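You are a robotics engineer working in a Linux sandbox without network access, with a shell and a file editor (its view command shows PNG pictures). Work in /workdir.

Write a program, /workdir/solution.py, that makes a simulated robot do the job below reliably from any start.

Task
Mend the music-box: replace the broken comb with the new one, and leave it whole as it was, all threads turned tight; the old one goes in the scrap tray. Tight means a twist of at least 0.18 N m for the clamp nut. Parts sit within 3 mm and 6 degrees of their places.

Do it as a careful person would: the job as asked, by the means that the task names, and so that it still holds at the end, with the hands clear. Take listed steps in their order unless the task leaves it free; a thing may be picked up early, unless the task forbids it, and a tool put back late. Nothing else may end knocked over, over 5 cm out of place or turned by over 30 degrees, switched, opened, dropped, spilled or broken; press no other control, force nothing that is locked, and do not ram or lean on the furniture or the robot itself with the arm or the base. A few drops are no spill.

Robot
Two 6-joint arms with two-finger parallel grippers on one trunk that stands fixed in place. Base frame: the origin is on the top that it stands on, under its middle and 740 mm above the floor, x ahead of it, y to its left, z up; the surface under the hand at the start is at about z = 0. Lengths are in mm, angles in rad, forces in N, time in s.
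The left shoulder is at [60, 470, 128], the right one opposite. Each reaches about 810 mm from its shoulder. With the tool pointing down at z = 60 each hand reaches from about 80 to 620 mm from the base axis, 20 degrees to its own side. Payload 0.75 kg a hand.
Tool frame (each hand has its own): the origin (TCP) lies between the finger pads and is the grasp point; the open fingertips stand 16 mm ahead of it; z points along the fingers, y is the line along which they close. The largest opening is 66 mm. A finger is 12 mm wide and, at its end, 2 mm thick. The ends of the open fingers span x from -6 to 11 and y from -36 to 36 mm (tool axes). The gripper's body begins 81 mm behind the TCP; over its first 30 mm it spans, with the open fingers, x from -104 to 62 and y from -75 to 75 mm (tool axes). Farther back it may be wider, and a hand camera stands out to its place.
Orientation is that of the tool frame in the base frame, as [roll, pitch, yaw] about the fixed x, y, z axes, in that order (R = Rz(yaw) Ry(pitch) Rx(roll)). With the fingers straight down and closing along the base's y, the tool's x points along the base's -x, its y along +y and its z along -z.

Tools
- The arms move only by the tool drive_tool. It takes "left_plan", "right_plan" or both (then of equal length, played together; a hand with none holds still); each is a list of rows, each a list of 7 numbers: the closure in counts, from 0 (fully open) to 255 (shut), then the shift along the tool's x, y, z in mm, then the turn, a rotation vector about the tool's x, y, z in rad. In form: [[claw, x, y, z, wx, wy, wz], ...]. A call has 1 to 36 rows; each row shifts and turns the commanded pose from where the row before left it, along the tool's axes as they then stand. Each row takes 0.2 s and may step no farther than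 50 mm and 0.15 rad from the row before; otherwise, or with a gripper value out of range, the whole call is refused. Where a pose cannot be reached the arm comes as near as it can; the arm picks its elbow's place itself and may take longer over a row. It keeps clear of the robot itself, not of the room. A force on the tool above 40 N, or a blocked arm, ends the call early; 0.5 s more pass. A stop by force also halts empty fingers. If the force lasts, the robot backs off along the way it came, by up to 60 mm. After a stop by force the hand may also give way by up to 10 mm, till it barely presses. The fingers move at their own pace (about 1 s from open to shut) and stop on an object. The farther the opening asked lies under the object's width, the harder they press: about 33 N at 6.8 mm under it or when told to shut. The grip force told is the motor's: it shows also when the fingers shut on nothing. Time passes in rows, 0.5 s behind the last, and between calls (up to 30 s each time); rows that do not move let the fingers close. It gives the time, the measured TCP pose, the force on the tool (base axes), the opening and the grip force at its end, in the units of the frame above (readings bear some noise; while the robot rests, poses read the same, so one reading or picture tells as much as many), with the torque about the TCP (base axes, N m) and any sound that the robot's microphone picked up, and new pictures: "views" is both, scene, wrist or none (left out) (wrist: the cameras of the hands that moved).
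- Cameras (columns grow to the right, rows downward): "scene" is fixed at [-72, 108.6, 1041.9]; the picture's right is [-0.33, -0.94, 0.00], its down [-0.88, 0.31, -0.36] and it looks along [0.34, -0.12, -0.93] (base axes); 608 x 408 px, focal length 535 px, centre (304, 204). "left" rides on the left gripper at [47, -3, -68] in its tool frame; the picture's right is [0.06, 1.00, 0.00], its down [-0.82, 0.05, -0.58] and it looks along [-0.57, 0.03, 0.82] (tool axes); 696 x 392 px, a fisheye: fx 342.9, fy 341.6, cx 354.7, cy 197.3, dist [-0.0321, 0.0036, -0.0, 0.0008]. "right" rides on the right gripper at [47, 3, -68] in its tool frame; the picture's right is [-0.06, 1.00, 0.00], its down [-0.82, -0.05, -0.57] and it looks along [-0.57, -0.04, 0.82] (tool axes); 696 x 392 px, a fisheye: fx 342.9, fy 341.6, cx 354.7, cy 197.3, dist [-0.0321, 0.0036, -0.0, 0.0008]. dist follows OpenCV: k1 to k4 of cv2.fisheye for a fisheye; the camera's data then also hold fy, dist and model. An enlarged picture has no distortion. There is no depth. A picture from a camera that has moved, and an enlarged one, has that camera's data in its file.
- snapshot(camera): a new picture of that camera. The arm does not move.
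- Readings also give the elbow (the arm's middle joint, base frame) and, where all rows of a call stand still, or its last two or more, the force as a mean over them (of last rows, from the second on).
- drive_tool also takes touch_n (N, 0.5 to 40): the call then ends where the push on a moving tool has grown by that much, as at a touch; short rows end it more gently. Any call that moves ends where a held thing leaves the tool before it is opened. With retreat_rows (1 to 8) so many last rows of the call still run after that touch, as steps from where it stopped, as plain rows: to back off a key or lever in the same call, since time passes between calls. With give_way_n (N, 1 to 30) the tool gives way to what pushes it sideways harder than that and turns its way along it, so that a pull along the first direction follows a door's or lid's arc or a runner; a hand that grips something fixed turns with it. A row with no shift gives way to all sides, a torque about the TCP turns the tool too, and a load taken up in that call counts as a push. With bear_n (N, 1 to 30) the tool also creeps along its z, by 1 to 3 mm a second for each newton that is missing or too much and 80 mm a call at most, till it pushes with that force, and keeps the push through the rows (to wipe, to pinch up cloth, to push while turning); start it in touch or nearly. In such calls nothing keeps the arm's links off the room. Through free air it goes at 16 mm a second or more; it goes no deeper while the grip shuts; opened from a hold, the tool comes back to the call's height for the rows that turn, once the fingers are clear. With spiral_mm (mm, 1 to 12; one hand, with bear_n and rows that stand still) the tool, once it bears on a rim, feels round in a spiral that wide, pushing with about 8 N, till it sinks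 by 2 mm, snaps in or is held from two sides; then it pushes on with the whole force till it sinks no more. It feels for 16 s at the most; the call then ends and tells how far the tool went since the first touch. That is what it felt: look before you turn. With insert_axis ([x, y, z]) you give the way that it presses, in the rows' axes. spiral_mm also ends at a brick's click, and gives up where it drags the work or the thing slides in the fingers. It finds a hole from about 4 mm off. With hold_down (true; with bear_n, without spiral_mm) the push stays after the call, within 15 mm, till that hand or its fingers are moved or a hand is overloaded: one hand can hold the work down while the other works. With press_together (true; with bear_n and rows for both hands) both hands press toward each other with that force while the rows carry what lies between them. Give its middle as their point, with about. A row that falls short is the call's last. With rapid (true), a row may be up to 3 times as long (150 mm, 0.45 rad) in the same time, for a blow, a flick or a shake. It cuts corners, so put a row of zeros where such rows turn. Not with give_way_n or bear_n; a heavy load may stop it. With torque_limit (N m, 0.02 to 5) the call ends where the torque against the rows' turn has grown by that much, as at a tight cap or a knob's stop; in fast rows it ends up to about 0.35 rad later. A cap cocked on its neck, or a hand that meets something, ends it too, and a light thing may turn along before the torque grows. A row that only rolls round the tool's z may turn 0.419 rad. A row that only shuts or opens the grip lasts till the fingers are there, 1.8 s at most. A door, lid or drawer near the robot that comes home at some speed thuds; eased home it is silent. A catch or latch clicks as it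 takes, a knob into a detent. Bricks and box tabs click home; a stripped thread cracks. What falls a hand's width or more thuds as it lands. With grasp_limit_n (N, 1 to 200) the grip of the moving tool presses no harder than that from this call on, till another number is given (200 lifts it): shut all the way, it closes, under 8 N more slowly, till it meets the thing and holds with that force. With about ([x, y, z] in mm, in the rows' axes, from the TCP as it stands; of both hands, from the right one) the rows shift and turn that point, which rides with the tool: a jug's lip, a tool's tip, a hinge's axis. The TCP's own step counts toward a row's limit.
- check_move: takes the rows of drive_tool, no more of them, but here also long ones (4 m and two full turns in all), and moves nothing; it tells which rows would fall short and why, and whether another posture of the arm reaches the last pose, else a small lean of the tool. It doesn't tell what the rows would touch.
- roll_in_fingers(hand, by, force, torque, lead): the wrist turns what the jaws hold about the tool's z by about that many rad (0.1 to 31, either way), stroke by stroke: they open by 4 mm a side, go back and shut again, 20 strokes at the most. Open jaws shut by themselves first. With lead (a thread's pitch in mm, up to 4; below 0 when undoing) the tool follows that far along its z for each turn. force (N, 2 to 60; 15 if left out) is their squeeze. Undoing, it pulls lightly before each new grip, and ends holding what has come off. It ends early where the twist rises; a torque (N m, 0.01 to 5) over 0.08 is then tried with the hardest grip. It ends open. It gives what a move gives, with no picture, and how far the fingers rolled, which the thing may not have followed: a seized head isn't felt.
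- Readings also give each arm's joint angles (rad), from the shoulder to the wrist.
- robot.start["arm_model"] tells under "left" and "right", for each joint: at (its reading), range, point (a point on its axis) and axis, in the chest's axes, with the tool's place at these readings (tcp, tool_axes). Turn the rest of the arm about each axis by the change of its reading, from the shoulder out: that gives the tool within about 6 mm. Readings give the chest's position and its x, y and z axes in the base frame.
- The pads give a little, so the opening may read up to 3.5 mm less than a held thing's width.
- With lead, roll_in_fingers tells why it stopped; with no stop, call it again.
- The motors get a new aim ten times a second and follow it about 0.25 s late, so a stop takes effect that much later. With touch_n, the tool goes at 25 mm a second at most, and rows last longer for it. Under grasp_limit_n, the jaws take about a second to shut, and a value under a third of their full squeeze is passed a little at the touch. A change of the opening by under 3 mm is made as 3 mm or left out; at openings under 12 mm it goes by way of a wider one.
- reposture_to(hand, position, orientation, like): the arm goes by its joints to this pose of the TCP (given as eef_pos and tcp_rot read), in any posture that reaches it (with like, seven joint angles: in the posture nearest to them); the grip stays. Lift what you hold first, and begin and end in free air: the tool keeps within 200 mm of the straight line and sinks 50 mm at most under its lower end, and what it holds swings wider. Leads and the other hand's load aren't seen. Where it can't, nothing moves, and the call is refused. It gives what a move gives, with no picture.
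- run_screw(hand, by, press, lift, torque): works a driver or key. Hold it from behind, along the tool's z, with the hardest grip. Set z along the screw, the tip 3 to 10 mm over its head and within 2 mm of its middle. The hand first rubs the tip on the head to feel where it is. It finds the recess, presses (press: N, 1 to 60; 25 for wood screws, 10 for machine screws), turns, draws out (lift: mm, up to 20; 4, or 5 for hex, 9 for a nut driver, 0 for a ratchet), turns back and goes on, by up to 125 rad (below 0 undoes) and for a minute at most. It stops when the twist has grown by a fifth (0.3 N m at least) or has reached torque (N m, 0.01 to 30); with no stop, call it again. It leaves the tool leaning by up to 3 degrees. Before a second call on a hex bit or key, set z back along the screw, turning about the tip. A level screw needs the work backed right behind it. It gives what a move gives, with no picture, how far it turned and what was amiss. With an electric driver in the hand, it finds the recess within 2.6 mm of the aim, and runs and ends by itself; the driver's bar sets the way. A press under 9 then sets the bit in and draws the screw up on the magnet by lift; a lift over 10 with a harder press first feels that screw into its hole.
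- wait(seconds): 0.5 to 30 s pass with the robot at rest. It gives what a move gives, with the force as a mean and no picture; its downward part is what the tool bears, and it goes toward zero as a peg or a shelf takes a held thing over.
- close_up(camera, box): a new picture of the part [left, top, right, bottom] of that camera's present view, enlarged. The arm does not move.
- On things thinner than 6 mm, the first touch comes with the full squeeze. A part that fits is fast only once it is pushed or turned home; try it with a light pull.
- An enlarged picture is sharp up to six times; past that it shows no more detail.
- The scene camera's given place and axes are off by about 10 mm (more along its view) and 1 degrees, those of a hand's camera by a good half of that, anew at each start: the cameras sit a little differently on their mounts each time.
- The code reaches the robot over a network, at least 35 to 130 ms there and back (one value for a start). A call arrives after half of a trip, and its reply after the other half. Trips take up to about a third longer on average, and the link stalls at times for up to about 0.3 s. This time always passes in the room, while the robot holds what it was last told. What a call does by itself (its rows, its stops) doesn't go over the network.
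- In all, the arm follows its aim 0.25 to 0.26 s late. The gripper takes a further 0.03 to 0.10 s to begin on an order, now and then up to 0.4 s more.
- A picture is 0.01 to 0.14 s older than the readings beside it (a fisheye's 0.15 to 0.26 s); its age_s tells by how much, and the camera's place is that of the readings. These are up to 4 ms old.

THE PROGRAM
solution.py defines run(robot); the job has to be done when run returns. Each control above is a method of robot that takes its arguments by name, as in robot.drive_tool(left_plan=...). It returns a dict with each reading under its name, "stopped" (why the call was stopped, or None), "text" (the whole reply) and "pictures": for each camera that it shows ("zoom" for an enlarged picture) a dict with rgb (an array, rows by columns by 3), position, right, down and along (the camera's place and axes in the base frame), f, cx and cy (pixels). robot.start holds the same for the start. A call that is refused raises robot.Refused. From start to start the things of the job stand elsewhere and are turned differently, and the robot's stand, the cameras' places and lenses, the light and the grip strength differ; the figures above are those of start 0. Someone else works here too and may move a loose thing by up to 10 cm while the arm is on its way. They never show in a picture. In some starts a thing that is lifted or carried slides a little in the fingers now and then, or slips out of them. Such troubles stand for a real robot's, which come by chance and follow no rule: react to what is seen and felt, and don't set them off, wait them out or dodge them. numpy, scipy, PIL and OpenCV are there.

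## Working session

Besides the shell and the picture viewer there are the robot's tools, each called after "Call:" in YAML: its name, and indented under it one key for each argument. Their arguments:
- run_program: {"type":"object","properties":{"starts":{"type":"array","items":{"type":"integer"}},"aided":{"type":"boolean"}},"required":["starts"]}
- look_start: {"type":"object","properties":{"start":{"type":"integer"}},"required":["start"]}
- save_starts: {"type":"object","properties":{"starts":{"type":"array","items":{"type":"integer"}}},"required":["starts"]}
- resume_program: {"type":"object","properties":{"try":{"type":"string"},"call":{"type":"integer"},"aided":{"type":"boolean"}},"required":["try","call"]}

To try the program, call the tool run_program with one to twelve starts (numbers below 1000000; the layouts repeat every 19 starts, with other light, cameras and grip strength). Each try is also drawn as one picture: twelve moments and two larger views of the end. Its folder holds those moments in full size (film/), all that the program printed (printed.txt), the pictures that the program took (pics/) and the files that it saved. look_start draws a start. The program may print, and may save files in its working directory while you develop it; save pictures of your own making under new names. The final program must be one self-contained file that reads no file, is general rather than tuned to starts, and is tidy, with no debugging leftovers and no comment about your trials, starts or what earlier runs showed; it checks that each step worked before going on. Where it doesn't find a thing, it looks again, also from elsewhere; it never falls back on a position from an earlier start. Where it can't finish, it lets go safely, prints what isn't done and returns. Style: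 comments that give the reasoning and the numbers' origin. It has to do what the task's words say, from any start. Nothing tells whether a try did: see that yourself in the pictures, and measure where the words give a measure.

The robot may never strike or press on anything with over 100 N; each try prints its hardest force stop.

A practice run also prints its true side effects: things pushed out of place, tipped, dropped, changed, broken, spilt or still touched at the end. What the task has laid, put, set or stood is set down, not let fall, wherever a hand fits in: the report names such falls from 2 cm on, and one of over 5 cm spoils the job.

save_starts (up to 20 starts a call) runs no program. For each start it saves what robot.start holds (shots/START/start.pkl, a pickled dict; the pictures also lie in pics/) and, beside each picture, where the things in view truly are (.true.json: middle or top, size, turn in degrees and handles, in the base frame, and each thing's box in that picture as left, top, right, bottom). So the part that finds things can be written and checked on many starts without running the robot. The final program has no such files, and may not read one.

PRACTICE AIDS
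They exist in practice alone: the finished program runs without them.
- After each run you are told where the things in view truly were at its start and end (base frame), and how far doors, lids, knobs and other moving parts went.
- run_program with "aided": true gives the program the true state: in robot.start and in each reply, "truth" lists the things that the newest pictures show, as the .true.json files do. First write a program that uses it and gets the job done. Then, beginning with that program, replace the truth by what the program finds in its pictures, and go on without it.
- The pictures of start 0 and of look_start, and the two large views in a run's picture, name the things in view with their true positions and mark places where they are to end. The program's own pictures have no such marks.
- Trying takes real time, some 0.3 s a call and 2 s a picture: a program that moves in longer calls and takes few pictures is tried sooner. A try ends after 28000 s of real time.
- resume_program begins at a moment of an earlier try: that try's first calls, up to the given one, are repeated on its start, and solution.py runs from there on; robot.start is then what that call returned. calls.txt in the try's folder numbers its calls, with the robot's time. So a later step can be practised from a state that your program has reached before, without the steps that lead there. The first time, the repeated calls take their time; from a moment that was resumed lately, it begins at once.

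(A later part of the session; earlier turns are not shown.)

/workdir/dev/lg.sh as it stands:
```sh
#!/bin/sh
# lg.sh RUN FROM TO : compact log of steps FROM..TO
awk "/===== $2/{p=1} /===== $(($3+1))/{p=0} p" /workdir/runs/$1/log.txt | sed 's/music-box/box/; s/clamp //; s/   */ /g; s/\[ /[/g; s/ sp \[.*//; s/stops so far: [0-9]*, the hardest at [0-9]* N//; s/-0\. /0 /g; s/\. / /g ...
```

```bash
cd /workdir && grep -E "truth|down|stopped|Trouble" runs/056_start11/log.txt | cut -c1-150 | uniq | head -30; sh dev/lg.sh 055_start72 3 3 | grep -vE "see . box|nestle|holes|see . bar" | cut -c1-120 | head -30;  sh dev/lg.sh 055_start72 6 6 | grep -vE "see . box|nestle|holes|see . bar" | cut -c1-120 | head -50
```

```text
!!!!    truth [('clamp bar', [275.0, -90.0, 11.0], -46.0, 90)]
   truth [('clamp bar', [275.0, -90.0, 11.0], -46.0, 90)]
   [441 drive_tool] stopped in row 12 (right hand): TOUCH; CP now lies on the row's line, as far along as the tool got
   [442 drive_tool] stopped in row 5 (right hand): TOUCH; CP now lies on the row's line, as far along as the tool got
   truth [('clamp bar', [276.0, -90.0, 11.0], -46.0, 90)]
!!!! Trouble: the clamp bar does not lie flat.
   [454 drive_tool] stopped in row 11 (right hand): TOUCH; CP now lies on the row's line, as far along as the tool got
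   [455 drive_tool] stopped in row 5 (right hand): TOUCH; CP now lies on the row's line, as far along as the tool got
   truth [('clamp bar', [276.0, -90.0, 11.0], -46.0, 90)]
!!!! Trouble: the clamp bar does not lie flat.
   [467 drive_tool] stopped in row 11 (right hand): TOUCH; CP now lies on the row's line, as far along as the tool got
   [468 drive_tool] stopped in row 11 (right hand): TOUCH; CP now lies on the row's line, as far along as the tool got
   truth [('clamp bar', [270.0, -95.0, 4.0], -45.0, 0)]
   [492 drive_tool] stopped in row 8 (right hand): TOUCH; CP now lies on the row's line, as far along as the tool got
   truth [('clamp bar', [270.0, -95.0, 4.0], -45.0, 0)]
   [514 drive_tool] stopped in row 4 (left hand): TOUCH; CP now lies on the row's line, as far along as the tool got
   truth [('clamp bar', [270.0, -95.0, 4.0], -45.0, 0)]
   [539 drive_tool] stopped in row 7 (right hand): TOUCH; CP now lies on the row's line, as far along as the tool got
   truth [('clamp bar', [270.0, -95.0, 4.0], -45.0, 0)]
   [564 drive_tool] stopped in row 4 (right hand): the force on the tool passed its limit at 46 N (the readings are from after the stop); CP is now th
  down clamp bar [  1.67   1.41 -20.15  -0.4    0.12   0.02] F [ 1.5  3.6 -1.2] T [ 0.   -0.08  0.01] z 38.2
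!!!! Trouble: the jaws shut to 0.0 mm on the clamp bar.
   truth [('clamp bar', [270.0, -95.0, 4.0], -45.0, 0)]
   [592 drive_tool] stopped in row 5 (left hand): TOUCH; CP now lies on the row's line, as far along as the tool got
   truth [('clamp bar', [270.0, -95.0, 4.0], -45.0, 0)]
   [614 drive_tool] stopped in row 9 (right hand): TOUCH; CP now lies on the row's line, as far along as the tool got
   truth [('clamp bar', [270.0, -95.0, 4.0], -45.0, 0)]
   [635 drive_tool] stopped in row 9 (right hand): TOUCH; CP now lies on the row's line, as far along as the tool got
   truth [('clamp bar', [270.0, -96.0, 4.0], -45.0, 0)]
   [663 drive_tool] stopped in row 11 (right hand): the force on the tool passed its limit at 48 N (the readings are from after the stop); CP is now t
===== 3 take off the bar
 #27 t=353 part l bar 0.87 n=91 [0.2 0.2 -0.9 0.8 0.5 -0.1]
 #28 t=358 part l bar 0.79 n=83 [0.4 0.1 -1.8 0.8 -0.9 0 ]
 #29 t=362 part l bar 0.75 n=79 [-0.5 0.1 -1.2 -0.4 -1.6 0.1]
 #30 t=367 part l bar 0.75 n=79 [-0.4 0.1 -1.4 -0.3 -1.7 0 ]
 #31 t=371 part l bar 0.78 n=82 [-0.3 0 -1.9 -0.1 -2 0 ]
 #32 t=375 part l bar 0.83 n=87 [-0.4 0 -1.6 -0.2 -1.7 0 ]
 down bar [-1.24 -0.23 -2.57 -0.57 -0.45 -0.21] F [0.2 -4.4 3.7] T [0.33 0.01 -0.05] z 72.6
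 #33 t=381 held l bar 0.65 n=79 [0.1 -0.4 -4.2 -1.2 0.1 0.1] gap 21.3
 #34 t=385 held l bar 0.60 n=74 [0.2 0.1 -4.4 0.4 0.5 0.3] gap 21.3
 #35 t=389 held l bar 0.55 n=69 [-0.8 -0.4 -3.4 -1.4 0 0 ] gap 21.3
 [238 drive_tool] stopped in row 10 (left hand): the held thing left the tool; CP is now the measured one
!!!! Trouble: the bar has slipped out of the left hand.
 #36 fallen l bar | 0.88 p0 [204 56 -1.] h-131 t2 | 0.88 p0 [204 56 -1.] h49 t2 | 0.85 p0 [205 57 2.] h49 t1
 #37 fallen l bar | 0.84 p0 [204 55 1.] h50 t3 | 0.84 p0 [204 55 1.] h-130 t3 | 0.84 p0 [205 55 1.] h50 t4
 #41 fallen l bar | 0.90 p0 [157 -8 -3.] h51 t2 | 0.90 p0 [157 -8 -3.] h-129 t2 | 0.90 p0 [158 -7 -1.] h51 t3
 #42 fallen l bar | 0.90 p0 [156 -4 -1.] h52 t4 | 0.90 p0 [156 -4 -1.] h-128 t4 | 0.87 p0 [157 -4 1.] h52 t7
 #47 fallen l bar | 0.91 p0 [109 -65 -2.] h-125 t1 | 0.91 p0 [109 -65 -2.] h55 t1 | 0.91 p0 [110 -65 0.] h55 t1
 #48 fallen l bar | 0.83 p0 [109 -63 -1.] h55 t3 | 0.83 p0 [109 -63 -1.] h55 t2 | 0.83 p0 [109 -63 -1.] h-125 t2
 #52 fallen r bar | 0.86 p0 [150 -14 -1.] h43 t2 | 0.86 p0 [150 -15 -0.] h-137 t3 | 0.86 p0 [150 -15 -0.] h43 t3
 #53 fallen r bar | 0.84 p0 [151 -14 -1.] h-138 t2 | 0.84 p0 [151 -14 -1.] h42 t2 | 0.84 p0 [151 -14 -1.] h42 t2
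 #58 fallen r bar | 0.86 p0 [200 43 3.] h-137 t1 | 0.86 p0 [200 43 3.] h43 t1 | 0.85 p0 [199 41 7.] h43 t4
 #59 fallen r bar | 0.88 p0 [203 45 -2.] h42 t3 | 0.88 p0 [203 45 -2.] h-138 t3 | 0.88 p0 [203 45 -3.] h-138 t3
===== 6 put back the bar
 #130 t=1068 part r bar 0.89 n=118 [-73 -67.6 -45.3 -0.8 -2.5 -10.2]
 #131 t=1071 part r bar 0.89 n=118 [-73.5 -67.6 -46.4 -1.5 -1.8 -10.3]
 #132 t=1076 part r bar 0.83 n=111 [-73.2 -67.7 -45.8 -2 -2.3 -10.2]
 #133 t=1080 part r bar 0.81 n=108 [-73.3 -67.7 -45.8 -1.8 -2.3 -10.2]
 #134 t=1085 part r bar 0.81 n=108 [-73.2 -67.8 -45.6 -2.8 -2.4 -10.2]
 #135 t=1089 part r bar 0.83 n=110 [-73.2 -67.7 -45.8 -2.2 -2.6 -10.2]
 #136 t=1094 part r bar 0.85 n=113 [-73.3 -67.8 -46.1 -3.2 -2.5 -10.2]
 #137 t=1098 part r bar 0.82 n=109 [-73.6 -68 -46.8 -3.7 -1.9 -10.3]
 down bar [-0.18 0.86 -0.93 -0.01 -0.14 -0.09] F [0.3 0.4 3.9] T [-0.24 -0.01 0.05] z 25.1
 #138 t=1105 held r bar 0.79 n=94 [1 0 0.5 -0.1 -0.1 -0.8] gap 21.3
!!!! Trouble: the bar has slipped out of the right hand.
 #140 fallen r bar | 0.88 p0 [188 43 7.] h-141 t3 | 0.88 p0 [188 43 8.] h39 t4 | 0.88 p0 [188 43 8.] h-141 t4
 #141 fallen r bar | 0.90 p0 [196 45 -1.] h-142 t1 | 0.90 p0 [196 45 -1.] h38 t1 | 0.89 p0 [196 45 -1.] h38 t2
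 #145 fallen l bar | 0.90 p0 [145 -3 1.] h41 t2 | 0.90 p0 [145 -3 1.] h-139 t2 | 0.90 p0 [145 -3 2.] h41 t2
 #146 fallen l bar | 0.88 p0 [143 0 1.] h-139 t1 | 0.88 p0 [143 0 1.] h41 t1 | 0.87 p0 [143 0 -0.] h42 t0
 down bar [-0.82 -0.07 -0.45 0.16 0.05 0.35] F [-0.7 -1.3 3.8] T [-0.25 0.01 0.04] z 18.4
 #151 t=1198 held r bar 0.84 n=100 [-0.2 0 -0.1 0.2 0.2 -0.1] gap 21.3
 #152 t=1202 held r bar 0.82 n=98 [-0.2 0.1 0 0.2 0.2 0 ] gap 21.3
 #153 t=1206 held r bar 0.86 n=102 [-0.2 0.1 -0.2 0.2 0.3 -0.1] gap 21.3
 [694 drive_tool] stopped in row 2 (right hand): the held thing left the tool; CP is now the measured one
!!!! Trouble: the bar has slipped out of the right hand.
 #154 fallen r bar | 0.83 p0 [129 -3 2.] h-138 t1 | 0.83 p0 [129 -3 2.] h42 t1 | 0.83 p0 [129 -5 8.] h-138 t4
 #155 fallen r bar | 0.86 p0 [133 -4 1.] h-139 t4 | 0.86 p0 [133 -4 1.] h42 t4 | 0.85 p0 [133 -4 0.] h42 t3
 down bar [-0.46 1.14 -1.2 -0.15 0.12 -0.27] F [0.3 1.7 3.9] T [-0.29 -0.03 0.05] z 19.2
 #159 t=1245 held r bar 0.82 n=98 [0.3 0.1 -0.9 0.3 0.4 -0.8] gap 21.3
 #160 t=1248 held r bar 0.81 n=96 [0.4 0.1 -1 0.1 0.4 -0.8] gap 21.3
 #161 t=1253 held r bar 0.58 n=72 [0 0 -1 0.4 0.6 -0.8] gap 21.3
 #162 t=1256 held r bar 0.74 n=89 [1 0 -1.2 0 -2.7 -0.6] gap 21.3
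 #163 t=1261 held r bar 0.67 n=82 [1.1 0.1 -1.3 0.6 -2.6 -0.7] gap 21.3
 #164 t=1265 held r bar 0.69 n=84 [1.1 0.1 -1.3 0.4 -2.7 -0.6] gap 21.3
 #165 t=1270 held r bar 0.67 n=82 [1.2 0 -1.3 0.5 -2.7 -0.6] gap 21.3
 [737 drive_tool] stopped in row 24 (right hand): TOUCH; CP now lies on the row's line, as far along as the tool got
 #166 t=1277 held r bar 0.61 n=74 [1.4 -0.2 -0.2 -0.2 -3.3 -0.7] gap 21.3
 #167 t=1283 part r bar 0.72 n=77 [0.2 -0.2 -0.8 0.3 1.4 0.1]
```

```bash
cd /workdir; sed -n 24,62p runs/056_start11/log.txt | cut -c1-170; sed -n '/^4[89][0-9]/p' runs/056_start11/calls.txt | cut -c1-150 | head -20
```

```text
  #5 t=749 see r music-box 0.51 n=155 d [ 2.2  1.9  1.3 -0.5 -0.3 -1. ] tcp [  62.6 -106.8  123.3] sp [0.29 0.31 0.35]
  #5 fallen r clamp bar | 0.89 p1 [278. -83.   1.] h-46 t0 | 0.89 p1 [278. -83.   1.] h-46 t0 | 0.89 p1 [278. -83.   1.] h134 t0
   truth [('clamp bar', [276.0, -90.0, 11.0], -46.0, 90)]
!!!! Trouble: the clamp bar does not lie flat.
   [467 drive_tool] stopped in row 11 (right hand): TOUCH; CP now lies on the row's line, as far along as the tool got
   [468 drive_tool] stopped in row 11 (right hand): TOUCH; CP now lies on the row's line, as far along as the tool got
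  #6 t=769 see r music-box 0.73 n=259 d [-3.2 -2.2 -1.2  0.5  0.2  0.9] tcp [  60.4 -111.6  201.1] sp [0.47 0.71 0.44]
  #6 fallen r clamp bar | 0.69 p0 [275. -90.   1.] h136 t6 | 0.69 p0 [275. -90.   1.] h-44 t6 | 0.69 p0 [275. -91.   2.] h-44 t6
   truth [('clamp bar', [270.0, -95.0, 4.0], -45.0, 0)]
  #7 t=775 see r music-box 0.52 n=149 d [-1.4  0.5  5.1 -1.2 -1.  -1.7] tcp [  59.2 -117.   127.7] sp [0.34 0.41 0.45]
  #7 fallen r clamp bar | 0.83 p0 [273. -91.   5.] h136 t3 | 0.83 p0 [273. -91.   5.] h-44 t3 | 0.83 p0 [272. -91.   5.] h137 t3
   truth [('clamp bar', [270.0, -95.0, 4.0], -45.0, 0)]
  #8 t=783 see r clamp bar 0.90 n=119 d [ 5.1 -1.3 -2.4 -0.1  2.1  1.8] tcp [-64.8  -3.3 144.9] sp [1.07 3.48 1.66]
  #9 t=786 see r clamp bar 0.89 n=118 d [ 0.5 -1.2 -1.6 -0.  -0.6 -0.7] tcp [-72.9  -2.   81.2] sp [0.2  1.11 0.86]
  #10 t=790 see r clamp bar 0.91 n=120 d [ 0.2 -0.5 -1.1  0.1 -0.5 -0.6] tcp [-70.3  -3.3  44.2] sp [0.2  0.46 0.52]
  #11 t=794 see r clamp bar 0.90 n=119 d [ 0.1 -0.   0.2  0.1 -0.1  0. ] tcp [-71.5  -3.9  44.5] sp [0.19 0.29 0.44]
   [492 drive_tool] stopped in row 8 (right hand): TOUCH; CP now lies on the row's line, as far along as the tool got
  #12 t=807 see r music-box 0.60 n=124 d [ 3.2  1.6 -5.8  0.8 -0.6  1.8] tcp [ 36.2 -86.6 197.4] sp [0.88 1.44 1.63]
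  #12 fallen r clamp bar | 0.82 p0 [275. -92.  -8.] h134 t4 | 0.82 p0 [275. -92.  -8.] h-46 t4 | 0.80 p0 [275. -92.  -6.] h-46 t5
   truth [('clamp bar', [270.0, -95.0, 4.0], -45.0, 0)]
  #13 t=812 see r music-box 0.60 n=120 d [ 0.4 -0.3  7.5 -0.5  0.7 -1.2] tcp [ 40.4 -94.7 130.3] sp [0.29 0.75 0.87]
  #13 fallen r clamp bar | 0.88 p0 [271. -90.  -0.] h135 t2 | 0.88 p0 [271. -90.  -0.] h135 t2 | 0.88 p0 [271. -90.  -0.] h-45 t2
   truth [('clamp bar', [270.0, -95.0, 4.0], -45.0, 0)]
  #14 t=824 see l clamp bar 0.89 n=118 d [-1.3 11.6  3.4  1.7  0.8 -0.1] tcp [-73.4   9.5 150. ] sp [0.89 3.62 1.83]
  #15 t=826 see l clamp bar 0.91 n=120 d [-2.7  0.8 -2.6 -0.  -0.5 -0.9] tcp [-72.1  -1.2  73.2] sp [0.24 1.13 0.92]
  #16 t=830 see l clamp bar 0.90 n=119 d [-0.2  0.4 -0.8 -0.  -0.  -0.2] tcp [-72.1  -2.2  45.8] sp [0.26 0.44 0.62]
   [514 drive_tool] stopped in row 4 (left hand): TOUCH; CP now lies on the row's line, as far along as the tool got
  #17 t=842 see l music-box 0.65 n=209 d [-4.3 13.8 -0.2 -0.7 -0.7  0.6] tcp [-10.5 -59.1 201.6] sp [0.47 0.67 0.77]
  #17 fallen l clamp bar | 0.87 p0 [ 266. -103.   -3.] h135 t4 | 0.87 p0 [ 266. -103.   -3.] h-45 t4 | 0.86 p0 [265. -99.   4.] h-46 t9
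   truth [('clamp bar', [270.0, -95.0, 4.0], -45.0, 0)]
  #18 t=848 see l music-box 0.67 n=154 d [-0.2 -0.1 -0.1 -0.4  0.1 -0.5] tcp [ 17.7 -84.9 125.4] sp [0.27 0.37 0.47]
  #18 fallen l clamp bar | 0.86 p0 [ 265. -103.   -1.] h-45 t1 | 0.86 p0 [ 265. -102.   -0.] h135 t2 | 0.86 p0 [ 265. -102.   -0.] h-45 t2
   truth [('clamp bar', [270.0, -95.0, 4.0], -45.0, 0)]
  #19 t=860 see r clamp bar 0.91 n=120 d [ 136.    16.8   -0.1    1.3   -0.1 -179.8] tcp [ 64.4  15.8 151.5] sp [0.47 0.15 0.99]
  #20 t=862 see r clamp bar 0.91 n=120 d [ 0.9 -0.1 -0.6 -0.  -0.4 -0.8] tcp [-69.5  -3.2  74.5] sp [0.18 1.09 0.76]
  #21 t=866 see r clamp bar 0.89 n=118 d [ 0.3 -0.2 -0.8  0.2 -0.5 -0.4] tcp [-68.4  -4.   44.2] sp [0.21 0.43 0.52]
  #22 t=870 see r clamp bar 0.91 n=120 d [-0.2  0.  -0.1  0.  -0.1  0.1] tcp [-71.3  -4.2  45.8] sp [0.19 0.31 0.44]
   [539 drive_tool] stopped in row 7 (right hand): TOUCH; CP now lies on the row's line, as far along as the tool got
  #23 t=884 see r music-box 0.61 n=143 d [  2.9 -14.5   1.6   0.3   0.3   1.3] tcp [ 30.3 -89.9 204.6] sp [0.93 1.46 2.24]
480 693.7 s wait
481 693.8 s snapshot
482 698.1 s drive_tool
483 699.2 s wait
484 699.3 s snapshot
485 702.4 s drive_tool
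486 706.6 s drive_tool
487 709.4 s drive_tool
488 712.4 s drive_tool
489 713.9 s drive_tool
490 715.7 s drive_tool
491 717.3 s drive_tool
492 719.0 s drive_tool
493 720.1 s wait
494 720.2 s snapshot
495 724.5 s drive_tool
496 725.5 s wait
497 725.6 s snapshot
498 729.4 s drive_tool
499 730.8 s drive_tool
```

```bash
cd /workdir && wc -l src/*.py && cat src/60_handling.py
```

```text
    86 src/10_geometry.py
   348 src/20_vision.py
   343 src/30_models.py
   265 src/40_hand.py
   190 src/50_sight.py
   556 src/60_handling.py
   270 src/70_job.py
  2058 total


# ---------------------------------------------------------------- getting about, taking and putting

# From this height of the TCP a hand's camera takes in most of the box.
OVERVIEW = 200.0
ASIDES = ((0, 0), (0, 70), (0, -70), (-70, 0))
# The corners of the fingertips when they are open for a part.
TIP_SPOTS = np.array([[x, y, TIP] for x in (-8, 12) for y in (-24, 0, 24)], float)


# The lowest corners of the gripper's body.
BODY_SPOTS = np.array([[x, y, -81] for x in (-104, -20, 62) for y in (-75, 0, 75)], float)


def underside(part, pitch=20.0):
    """Points on a part's lower faces, that far apart at the most."""
    def spread(a, b):
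        return np.linspace(a, b, math.ceil((b - a) / pitch) + 1)
    return np.array([[x, y, block[4]] for block in part.blocks for x in spread(*block[:2]) for y in spread(*block[2:4])])


def open_fingers(width):
    """Points on the fingers when they are open for a part of that width."""
    root, tip = FINGER[0], FINGER[1]
    return np.array([[x, side * (width / 2 + 5.5 + y), z] for k in (0, 0.15, 0.3, 0.46, 0.6, 1) for _, back, z in [tip + k * (root - tip)]
                     for x in (-2 - 12 * k, 3, 9 + 6 * k) for y in (0, back) for side in (-1, 1)])


class Handling(World):
    """The moves that every step is made of."""

    # Room under a hand on its way: this allows for the arm's sag and for a comb that droops.
    clearance = 18.0

    def obstacles(self, points, but):
        """For each block of the other things: the height of its top, and how far the points are beside it (or within it)."""
        for thing in self.things:
            if thing is not but and thing.known:
                x, y, _ = apply(inverse(thing.place), points).T
                for x0, x1, y0, y1, _, top in thing.bulk:
                    dx, dy = np.maximum(x0 - x, x - x1), np.maximum(y0 - y, y - y1)
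                    beside = np.where((dx > 0) & (dy > 0), np.hypot(dx, dy), np.maximum(dx, dy))
                    yield apply(thing.place, np.column_stack([x.clip(x0, x1), y.clip(y0, y1), 0 * x + top]))[:, 2], beside

    def floor_under(self, points, but=None, margin=30.0):
        """The height of what stands under or near each point. The margin covers the readings' error."""
        return functools.reduce(np.maximum, (top * (beside < margin) for top, beside in self.obstacles(points, but)), np.zeros(len(points)))

    def room(self, part, grip):
        """How much room the open fingers have round a part, up to 5 mm."""
        points = apply(part.tool_at(grip), np.concatenate([open_fingers(part.width_at(grip)), BODY_SPOTS]))
        # A part that seems to end just over the table in truth stands on it.
        lowest = apply(part.place, underside(part))[:, 2].min()
        if points[:, 2].min() < (lowest if lowest < 10 else 0) - 1:
            return -20.0
        return min(5.0, *(np.maximum(beside, 3 * (points[:, 2] - top + 1)).min() for top, beside in self.obstacles(points, part)))

    def travel(self, hand, target):
        """Goes to a pose, with the other hand out of the way."""
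        for other in self.hands:
            if other is not hand:
                self.rest(other)
        self.go(hand, target)

    def go(self, hand, target):
        """Goes to a pose over whatever lies between. A load is carried slowly and no higher than it must be."""
        part = self.load(hand)
        spots = np.concatenate([TIP_SPOTS, BODY_SPOTS] + ([apply(part.local, underside(part))] if part else []))
        target = hand.within_reach(target)
        way = [hand.tool, *map(hand.within_reach, hand.way_to(target)[1:])]
        ends = way[0][2, 3], target[2, 3]
        heights = []
        for place in way:
            points = apply(place, spots)
            needed = place[2, 3] + (self.floor_under(points, part) + self.clearance - points[:, 2]).max()
            heights.append(max(needed, max(ends) if part is None else min(ends)))
        heights = [max(heights[max(k - 1, 0):k + 2]) for k in range(len(way))]
        way = [shift(z=z - place[2, 3]) @ place for z, place in zip(heights, way)] + [target]
        way = [hand.as_read(hand.within_reach(place)) for place in (way if part else way[:-2:2] + way[-2:])]
        stopped = hand.glide(way, *((21.0, 0.115) if part else (45.0, 0.14)))
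        self.check_hold(hand)
        if stopped:
            # Whatever it met, it gets off it upward and keeps higher from now on.
            self.clearance += 10
            hand.nudge(z=40, step=8)
            raise Trouble(f'the {hand.side} arm was stopped on its way')
        if np.linalg.norm((hand.read - way[-1])[:3, 3]) > 30:
            raise Trouble(f'the {hand.side} arm has not got to the end of its way')

    def rest(self, hand):
        """Takes a hand out to its own side, clear of the other arm and of the scene camera's view."""
        target = downward([360, hand.shoulder[1], 250], math.pi)
        if np.linalg.norm(hand.read[:3, 3] - target[:3, 3]) > 40:
            self.go(hand, target)

    def hover_over(self, hand, point, heading, aside=(0, 0), height=OVERVIEW):
        """The fingers leave the view clear from under the camera to 80 mm behind the TCP."""
        if np.hypot(*point[:2]) < 130:
            heading = math.atan2(point[1], point[0])
        target = shift(*aside) @ downward([*point[:2], height], heading) @ shift(25)
        # It keeps off the trunk and the leaflet.
        target[:2, 3] *= max(1, 150 / np.hypot(*target[:2, 3]))
        target[0, 3] = min(target[0, 3], 400)
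        self.travel(hand, target)

    def find(self, hand, thing):
        """Sees a thing from where the hand is, or else from above and from round about."""
        if self.see(hand, thing):
            return
        heading = heading_of(hand.tool)
        for aside in ASIDES:
            self.hover_over(hand, thing.place[:3, 3], heading, aside)
            if self.see(hand, thing):
                return
        thing.lost_by = hand
        raise Trouble(f'the {thing.name} is not where it was')

    def lookouts(self, thing):
        """Takes a hand to one place after another from where a thing may show, and gives that hand and the place.

        First comes where the thing last was, then where the scene camera hints at it, and then the whole table.
        """
        if thing.lost_by:
            hand, last = thing.lost_by, laid_flat(thing.place, 0)
            hand.open_to(OPENING)
            heading = heading_of(hand.tool)
            for aside in ASIDES:
                self.hover_over(hand, last[:3, 3], heading, aside)
                yield hand, last
        for hand in self.hands:
            self.rest(hand)
        hints = self.hints(thing)[:3]
        everywhere = [flat(x, y, math.pi / 2) for y in (-400, -250, -100, 100, 250, 400) for x in (220, 400)]
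        for guess, aside in [(hint, aside) for aside in ASIDES[:3] for hint in hints] + [(spot, (0, 0)) for spot in everywhere]:
            hand = min(self.hands, key=lambda h: h.distance(guess[:3, 3]))
            # The picture is widest across the camera's side.
            across = min((guess @ downward([0, 0, 0], end * math.pi / 2) for end in (-1, 1)), key=lambda tool: abs(hand.roll_for(tool)))
            self.hover_over(hand, guess[:3, 3], heading_of(across), aside)
            yield hand, guess

    def locate(self, thing):
        """Finds a thing that stands on the table."""
        last = thing.local
        for hand, guess in self.lookouts(thing):
            thing.local, thing.seen_by = guess, None
            if self.see_standing(hand, thing, self.without_others(self.look(hand), thing)):
                thing.lost_by = None
                return
            thing.local = last
        raise Trouble(f'the {thing.name} is nowhere to be seen')

    def retrieve(self, part):
        """Finds a part that has got away. What looks like it from above is then looked at from close by."""
        part.give(None)
        part.seen_by, tried = None, []
        for hand, last in self.lookouts(part):
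            found = self.fallen(hand, part, last[:3, 3], 120, 2.0, tried)
            if found:
                middle = found[2][:3, 3]
                tried.append(found[2])
< truncated lines 211-330 >
...grip) @ hand.tool)
            self.note(hand, 'nestle', comb, off)
            if attempt and off[0] < 0.7 and abs(off[1]) < 2.2 and (-1.3 if off[0] > -0.4 else -0.7) < off[2] < 1.1 or attempt == 7:
                return
            # Small corrections would overshoot, if the joints were led through the whole of their drag.
            stopped = hand.creep(comb.place @ grip @ shift(-0.5 if off[0] < 0 else -1.2, off[1] / 2, 0.2), 0.7 if attempt else 1.0, step=2)

    def shut_on(self, hand, part, grip):
        """Grips a part, and measures how it sits in the fingers."""
        hand.open_to(0)
        gap = hand.gap
        # On a comb's ledge the jaws read within 0.7 mm, unless a finger has jammed.
        if abs(gap - part.width) > (0.85 if isinstance(part, Comb) else 2.5):
            self.let_go(hand, part)
            part.lost_by = None if part.on_studs else hand
            raise Trouble(f'the jaws shut to {gap:.1f} mm on the {part.name}')
        # A part that is pushed against the studs would jam on them.
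        hand.relax()
        part.give(hand)
        if isinstance(part, Nut):
            # The jaws centre a nut and square it up.
            part.local = shift(z=part.local[2, 3] - inverse(grip)[2, 3]) @ inverse(grip)
        part.as_gripped = part.local
        self.look(hand)

    def take(self, hand, part, grip):
        """Picks a part up, clear of what is round it. A comb that hangs badly is put back while it is still low."""
        part.failed.append((hand, grip))
        self.reach_for(hand, part, grip)
        holder, place, on_studs = part.holder, part.place, part.on_studs
        self.shut_on(hand, part, grip)
        # Wrenched round by over 1.3 degrees, a comb binds on the studs. That is hard to see, so a third try goes ahead anyway.
        if isinstance(part, Comb) and on_studs and len(part.failed) < 3 and abs(turn_vector(part.local @ grip)[2]) > 0.023:
            part.give(holder, inverse(holder.place) @ place)
            self.let_go(hand, part)
            raise Trouble(f'the {part.name} is not square in the fingers')
        self.lift(hand, 12)
        self.look(hand)
        # A comb that is well pinched hangs within a degree or two.
        if isinstance(part, Comb) and np.abs(turn_vector(part.local @ grip)[1:]).max() > 0.05:
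            self.set_down(hand, place, holder)
            part.lost_by = hand if tilt_of(place) > 0.07 else None
            raise Trouble(f'the {part.name} does not hang well in the fingers')
        # Its far end may droop or hang on a stud, so each stage is measured.
        for _ in range(5):
            points = apply(part.place, underside(part, 5))
            wanted = 12 + (self.floor_under(points, part, 10) - points[:, 2]).max()
            if wanted < 4:
                break
            self.lift(hand, min(wanted, 26))
            self.look(hand)
        part.failed.clear()

    def lift(self, hand, height):
        hand.creep(shift(z=height) @ hand.tool, step=2.5)
        self.check_hold(hand)

    def let_go(self, hand, part):
        """Opens the jaws and takes them up and away."""
        hand.open_to(part.width + 12)
        hand.creep(hand.tool @ shift(3 if isinstance(part, Comb) else 0, 0, -6), step=3)
        hand.nudge(z=26, step=9)

    def foot(self, hand):
        """The height of the load's underside where the fingers hold it."""
        part = self.load(hand)
        return apply(part.place, apply(inverse(part.local), [0, 0, TIP]) * [1, 1, 0])[2]

    def lower(self, hand, height, highest):
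        """Goes down till the load's foot is at that height, or meets something.

        The joints' friction can pass for a touch. So one that comes above the highest likely height has to come thrice.
        """
        early = 0
        for _ in range(5):
            way = self.foot(hand) - height
            if way < 0.6:
                break
            # 6 N lie just over what the joints' friction adds to the reading during a steady descent.
            stopped = hand.nudge(z=-way, step=1.0, touch_n=6.0)
            self.check_hold(hand)
            early += bool(stopped)
            if stopped and (self.foot(hand) < highest or early == 3):
                break

    def set_down(self, hand, place, holder=None):
        """Lowers the load from just above onto its place, and lets go."""
        part = self.load(hand)
        self.lower(hand, place[2, 3] - 15, place[2, 3] + 5)
        self.note(hand, 'set down', part, np.array([self.foot(hand) - place[2, 3]]))
        lies = laid_flat(part.place, place[2, 3])
        part.give(holder)
        part.place, part.seen_by = lies, hand
        self.let_go(hand, part)

    def ways(self, part, places):
        """The hands and grips that serve a part at all these places, easiest first."""
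        options = [(max(hand.strain(place @ grip) for place in places), hand, grip) for hand in self.hands for grip in part.grips]
        return [(hand, grip) for strain, hand, grip in sorted(options, key=lambda option: option[0]) if strain < 1]

    def ways_out(self, part):
        """The hands and grips that can take a part from where it lies. Room for the fingers counts more than ease,
        and one that has failed thrice makes way for the others."""
        options = [(hand.strain(part.tool_at(grip)), self.room(part, grip), hand, grip)
                   for hand in self.hands for grip in part.holds() if hand.strain(part.tool_at(grip), 0) < 1]
        options.sort(key=lambda o: o[0] + (o[0] > 1) - o[1] / 5 + 1.5 * (part.misses(*o[2:]) // 3))
        return [(hand, grip) for _, room, hand, grip in options if room > options[0][1] - 2]

    def is_bare(self, points, but, margin):
        """Whether a hand can work low over these points. The trunk, the arms' feet and the leaflet stand round the table."""
        return (np.hypot(*points[:, :2].T).min() > 110 and points[:, 0].max() < 420 and np.abs(points[:, 1]).max() < 540
                and min(hand.distance(point) for hand in self.hands for point in points) > 130
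                and np.all(self.floor_under(points, but, margin) <= np.maximum(points[:, 2] - 15, 0)))

    def free_spot(self, part, ways, suits=None):
        """The nearest place on the bare table that suits and to which one of these hands and grips can take a part, with that way."""
        now = part.place
        spots = [flat(x, y, heading_of(now) + turned) for x in range(10, 331, 20) for y in range(-440, 441, 20)
                 for turned in np.radians(range(-180, 180, 20))]
        spots.sort(key=lambda spot: apart(spot, now) + 60 * abs(wrap(heading_of(spot) - heading_of(now))))
        outline = np.concatenate([underside(part), *(apply(grip, TIP_SPOTS) for grip in part.grips)])
        for margin, ease, ahead in ((40, 0.92, 315), (25, 0.97, 315), (10, 1.02, 340)):
            for spot in spots:
                points, tcps = apply(spot, outline), apply(spot, [grip[:3, 3] for grip in part.grips])
                # The gripper reaches 105 mm from the TCP, and must keep off the trunk, the arms' feet and the leaflet.
                if np.hypot(*tcps[:, :2].T).min() < 175 or tcps[:, 0].max() > ahead or points[:, 0].max() > ahead + 35:
                    continue
                if min(hand.distance(tcp) for hand in self.hands for tcp in tcps) < 200 or self.floor_under(points, part, margin).any():
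                    continue
                able = next(((hand, grip) for hand, grip in ways if hand.strain(spot @ grip) < ease), None)
                if able and (suits is None or suits(spot, ease)):
                    return spot, *able
        raise Trouble(f'there is no room to put the {part.name} down')

    def put_at(self, hand, spot):
        part = self.load(hand)
        self.travel(hand, shift(z=22) @ spot @ inverse(part.local))
        self.set_down(hand, spot)
        if isinstance(part, Nut):
            # It may have toppled.
            part.lost_by = hand
            self.retrieve(part)
        else:
            self.find(hand, part)

    def shift_to(self, part, suits):
        spot, hand, grip = self.free_spot(part, self.ways_out(part), suits)
        self.take(hand, part, grip)
        self.put_at(hand, spot)

    def lay_aside(self, part, onward):
        """Puts a part on the table, at a spot from which it can be taken to one of the onward places."""
        self.shift_to(part, lambda spot, ease: any(
            hand.strain(spot @ grip) < ease for place in onward for hand, grip in self.ways(part, [spot, place])))

    def turner(self, nut, spot, ease=1.0):
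        """The hand that has reach and room to give a nut at this spot a quarter turn, or None.

        The hand slants across its arm. Slanting along it, the wrist would straighten and flip over.
        """
        first = spot @ nut.turning_grip()
        tools = [first, first @ twist([0, 0, 0, 0, -math.pi / 2, 0])]
        if self.is_bare(np.concatenate([apply(tool, BODY_SPOTS) for tool in tools]), nut, 15):
            for hand in self.hands:
                if 0.9 < abs(hand.roll_for(first)) < 2.0 and max(map(hand.strain, tools)) < ease:
                    return hand
        return None

    def stand_up(self, nut):
        """Turns a fallen nut upright on the table, a quarter turn at a time."""
        for _ in range(6):
            if not nut.posture:
                return
            if nut.posture == 2 and nut.holder is None:
                # On its face it can be taken from any side.
                nut.local = max((nut.local @ flat(0, 0, turned) for turned in np.radians(range(0, 360, 20))),
                                key=lambda spot: self.turner(nut, spot) is not None)
            hand = nut.holder is None and self.turner(nut, nut.place)
            if not hand:
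                self.shift_to(nut, lambda spot, ease: self.turner(nut, spot, ease - 0.05))
                continue
            spot, shape = nut.place, nut.shape
            self.take(hand, nut, nut.turning_grip())
            nut.lie(nut.posture - 1)
            nut.local = nut.as_gripped = nut.local @ shape @ inverse(nut.shape)
            self.put_at(hand, spot)
        raise Trouble(f'the {nut.name} does not stand upright')

    def freer_side(self, part):
        """Which way along its own y a long part has more room."""
        return min((-1, 1), key=lambda side: self.floor_under(apply(part.place, underside(part) + [0, 18 * side, 0]), part, 5).sum())

    def push(self, hand, part, way):
        """Moves the fingertips by a shift along a part's axes, and looks where that has left the part."""
        hand.creep(shift(*part.place[:3, :3] @ way) @ hand.tool, step=2.5, touch_n=15.0)
        hand.nudge(z=30, step=6)
        part.lost_by = hand
        self.retrieve(part)

    def tip_over(self, bar):
        """Lays the bar flat when it stands on its edge: the shut fingertips bear on its top and draw it to the freer side."""
        hand, side = bar.seen_by, self.freer_side(bar)
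        # The fingertips' middle is 3 mm ahead of the TCP.
        tools = [bar.place @ downward([0, 2 * side, BAR_ON_EDGE[5] + TIP], end * math.pi / 2) @ shift(-3) for end in (-1, 1)]
        tool = min(tools, key=hand.strain)
        hand.open_to(0)
        self.travel(hand, shift(z=30) @ tool)
        hand.approach(shift(z=10) @ tool)
        hand.nudge(z=-20, step=1.0, touch_n=6.0)
        # Once its top has gone 8 mm, it falls by itself.
        self.push(hand, bar, [0, 20 * side, -2])

    def has_room(self, part, moved):
        """Whether a hand could freely take a part, once that has been moved this way."""
        return any(hand.strain(part.place @ moved @ grip, 0.5) < 1 and self.room(part, moved @ grip) > 4
                   for hand in self.hands for grip in part.holds())

    def shove(self, part):
        """Slides a long part out from beside what it lies tight against, by the shortest way: the shut fingertips push at one end."""
        side = self.freer_side(part)
        y = part.grips[0][1, 3] + 3 * side
        for way, end, hand in itertools.product(range(30, 181, 30), (-1, 1), self.hands):
            start, moved = end_grip(end, 71, y, TIP + 3), shift(-end * way)
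            lane = apply(part.place, [[end * x, y, 0] for x in range(71, -60 - way, -10)])
            if (np.hypot(*lane[:, :2].T).min() > 70 and not self.floor_under(lane, part, 8).any() and self.has_room(part, moved)
                    and max(hand.strain(part.place @ tool, 0.5) for tool in (start, moved @ start)) < 1):
                break
        else:
            return
        hand.open_to(32)
        self.travel(hand, shift(z=130) @ part.place @ start)
        self.line_up(hand, part, lambda: shift(z=28) @ part.place @ start, lambda off: np.abs(off[:3]).max() / 2.5)
        hand.open_to(0)
        hand.creep(part.place @ start, step=2, touch_n=10.0)
        # The first 15 mm go in coming up to the end, which then swings out a little.
        self.push(hand, part, [-end * (way + 15), 0.06 * way * side, 0])

    def bring(self, part, places):
        """Takes a part in a hand and grip that serve for one of these places; if none does, by way of the table."""
        def options():
            if not part.swing:
                part.local = part.local @ flat(0, 0, heading_of(places[0]) - heading_of(part.place))
            least = min(-1, max(self.room(part, grip) for grip in part.holds()) - 1)
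            return [(hand, grip, place) for place in places for hand, grip in self.ways(part, [part.place, place])
                    if self.room(part, grip) > least and part.misses(hand, grip) < 3]
        if part.posture:
            raise Trouble(f'the {part.name} does not lie flat')
        for _ in range(3):
            if part.holder is None and not isinstance(part, Nut) and not self.has_room(part, np.eye(4)):
                self.shove(part)
        if not options() or isinstance(part, Nut) and tilt_of(part.local) > 0.1:
            self.lay_aside(part, places)
        if not options() or part.posture:
            raise Trouble(f'the {part.name} cannot be taken as it lies')
        hand, grip, place = min(options(), key=lambda o: max(o[0].strain(o[2] @ o[1]), o[0].strain(part.place @ o[1])))
        self.take(hand, part, grip)
        return hand, grip, place

    def free_hands(self):
        """Sets down what a hand still holds, and gets empty fingers clear of what they were at."""
        for hand in self.hands:
            part = self.load(hand)
            if part:
                grip = inverse(part.local)
                self.put_at(hand, self.free_spot(part, [(hand, grip)])[0])
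            elif hand.tool[2, 3] < 120:
                hand.open_to(36)
                hand.nudge(z=30, step=6)

    def recover(self):
        self.free_hands()
        for thing in self.things:
            if thing.lost_by:
                (self.retrieve if isinstance(thing, Part) else self.locate)(thing)
        if self.bar.posture:
            self.tip_over(self.bar)
```

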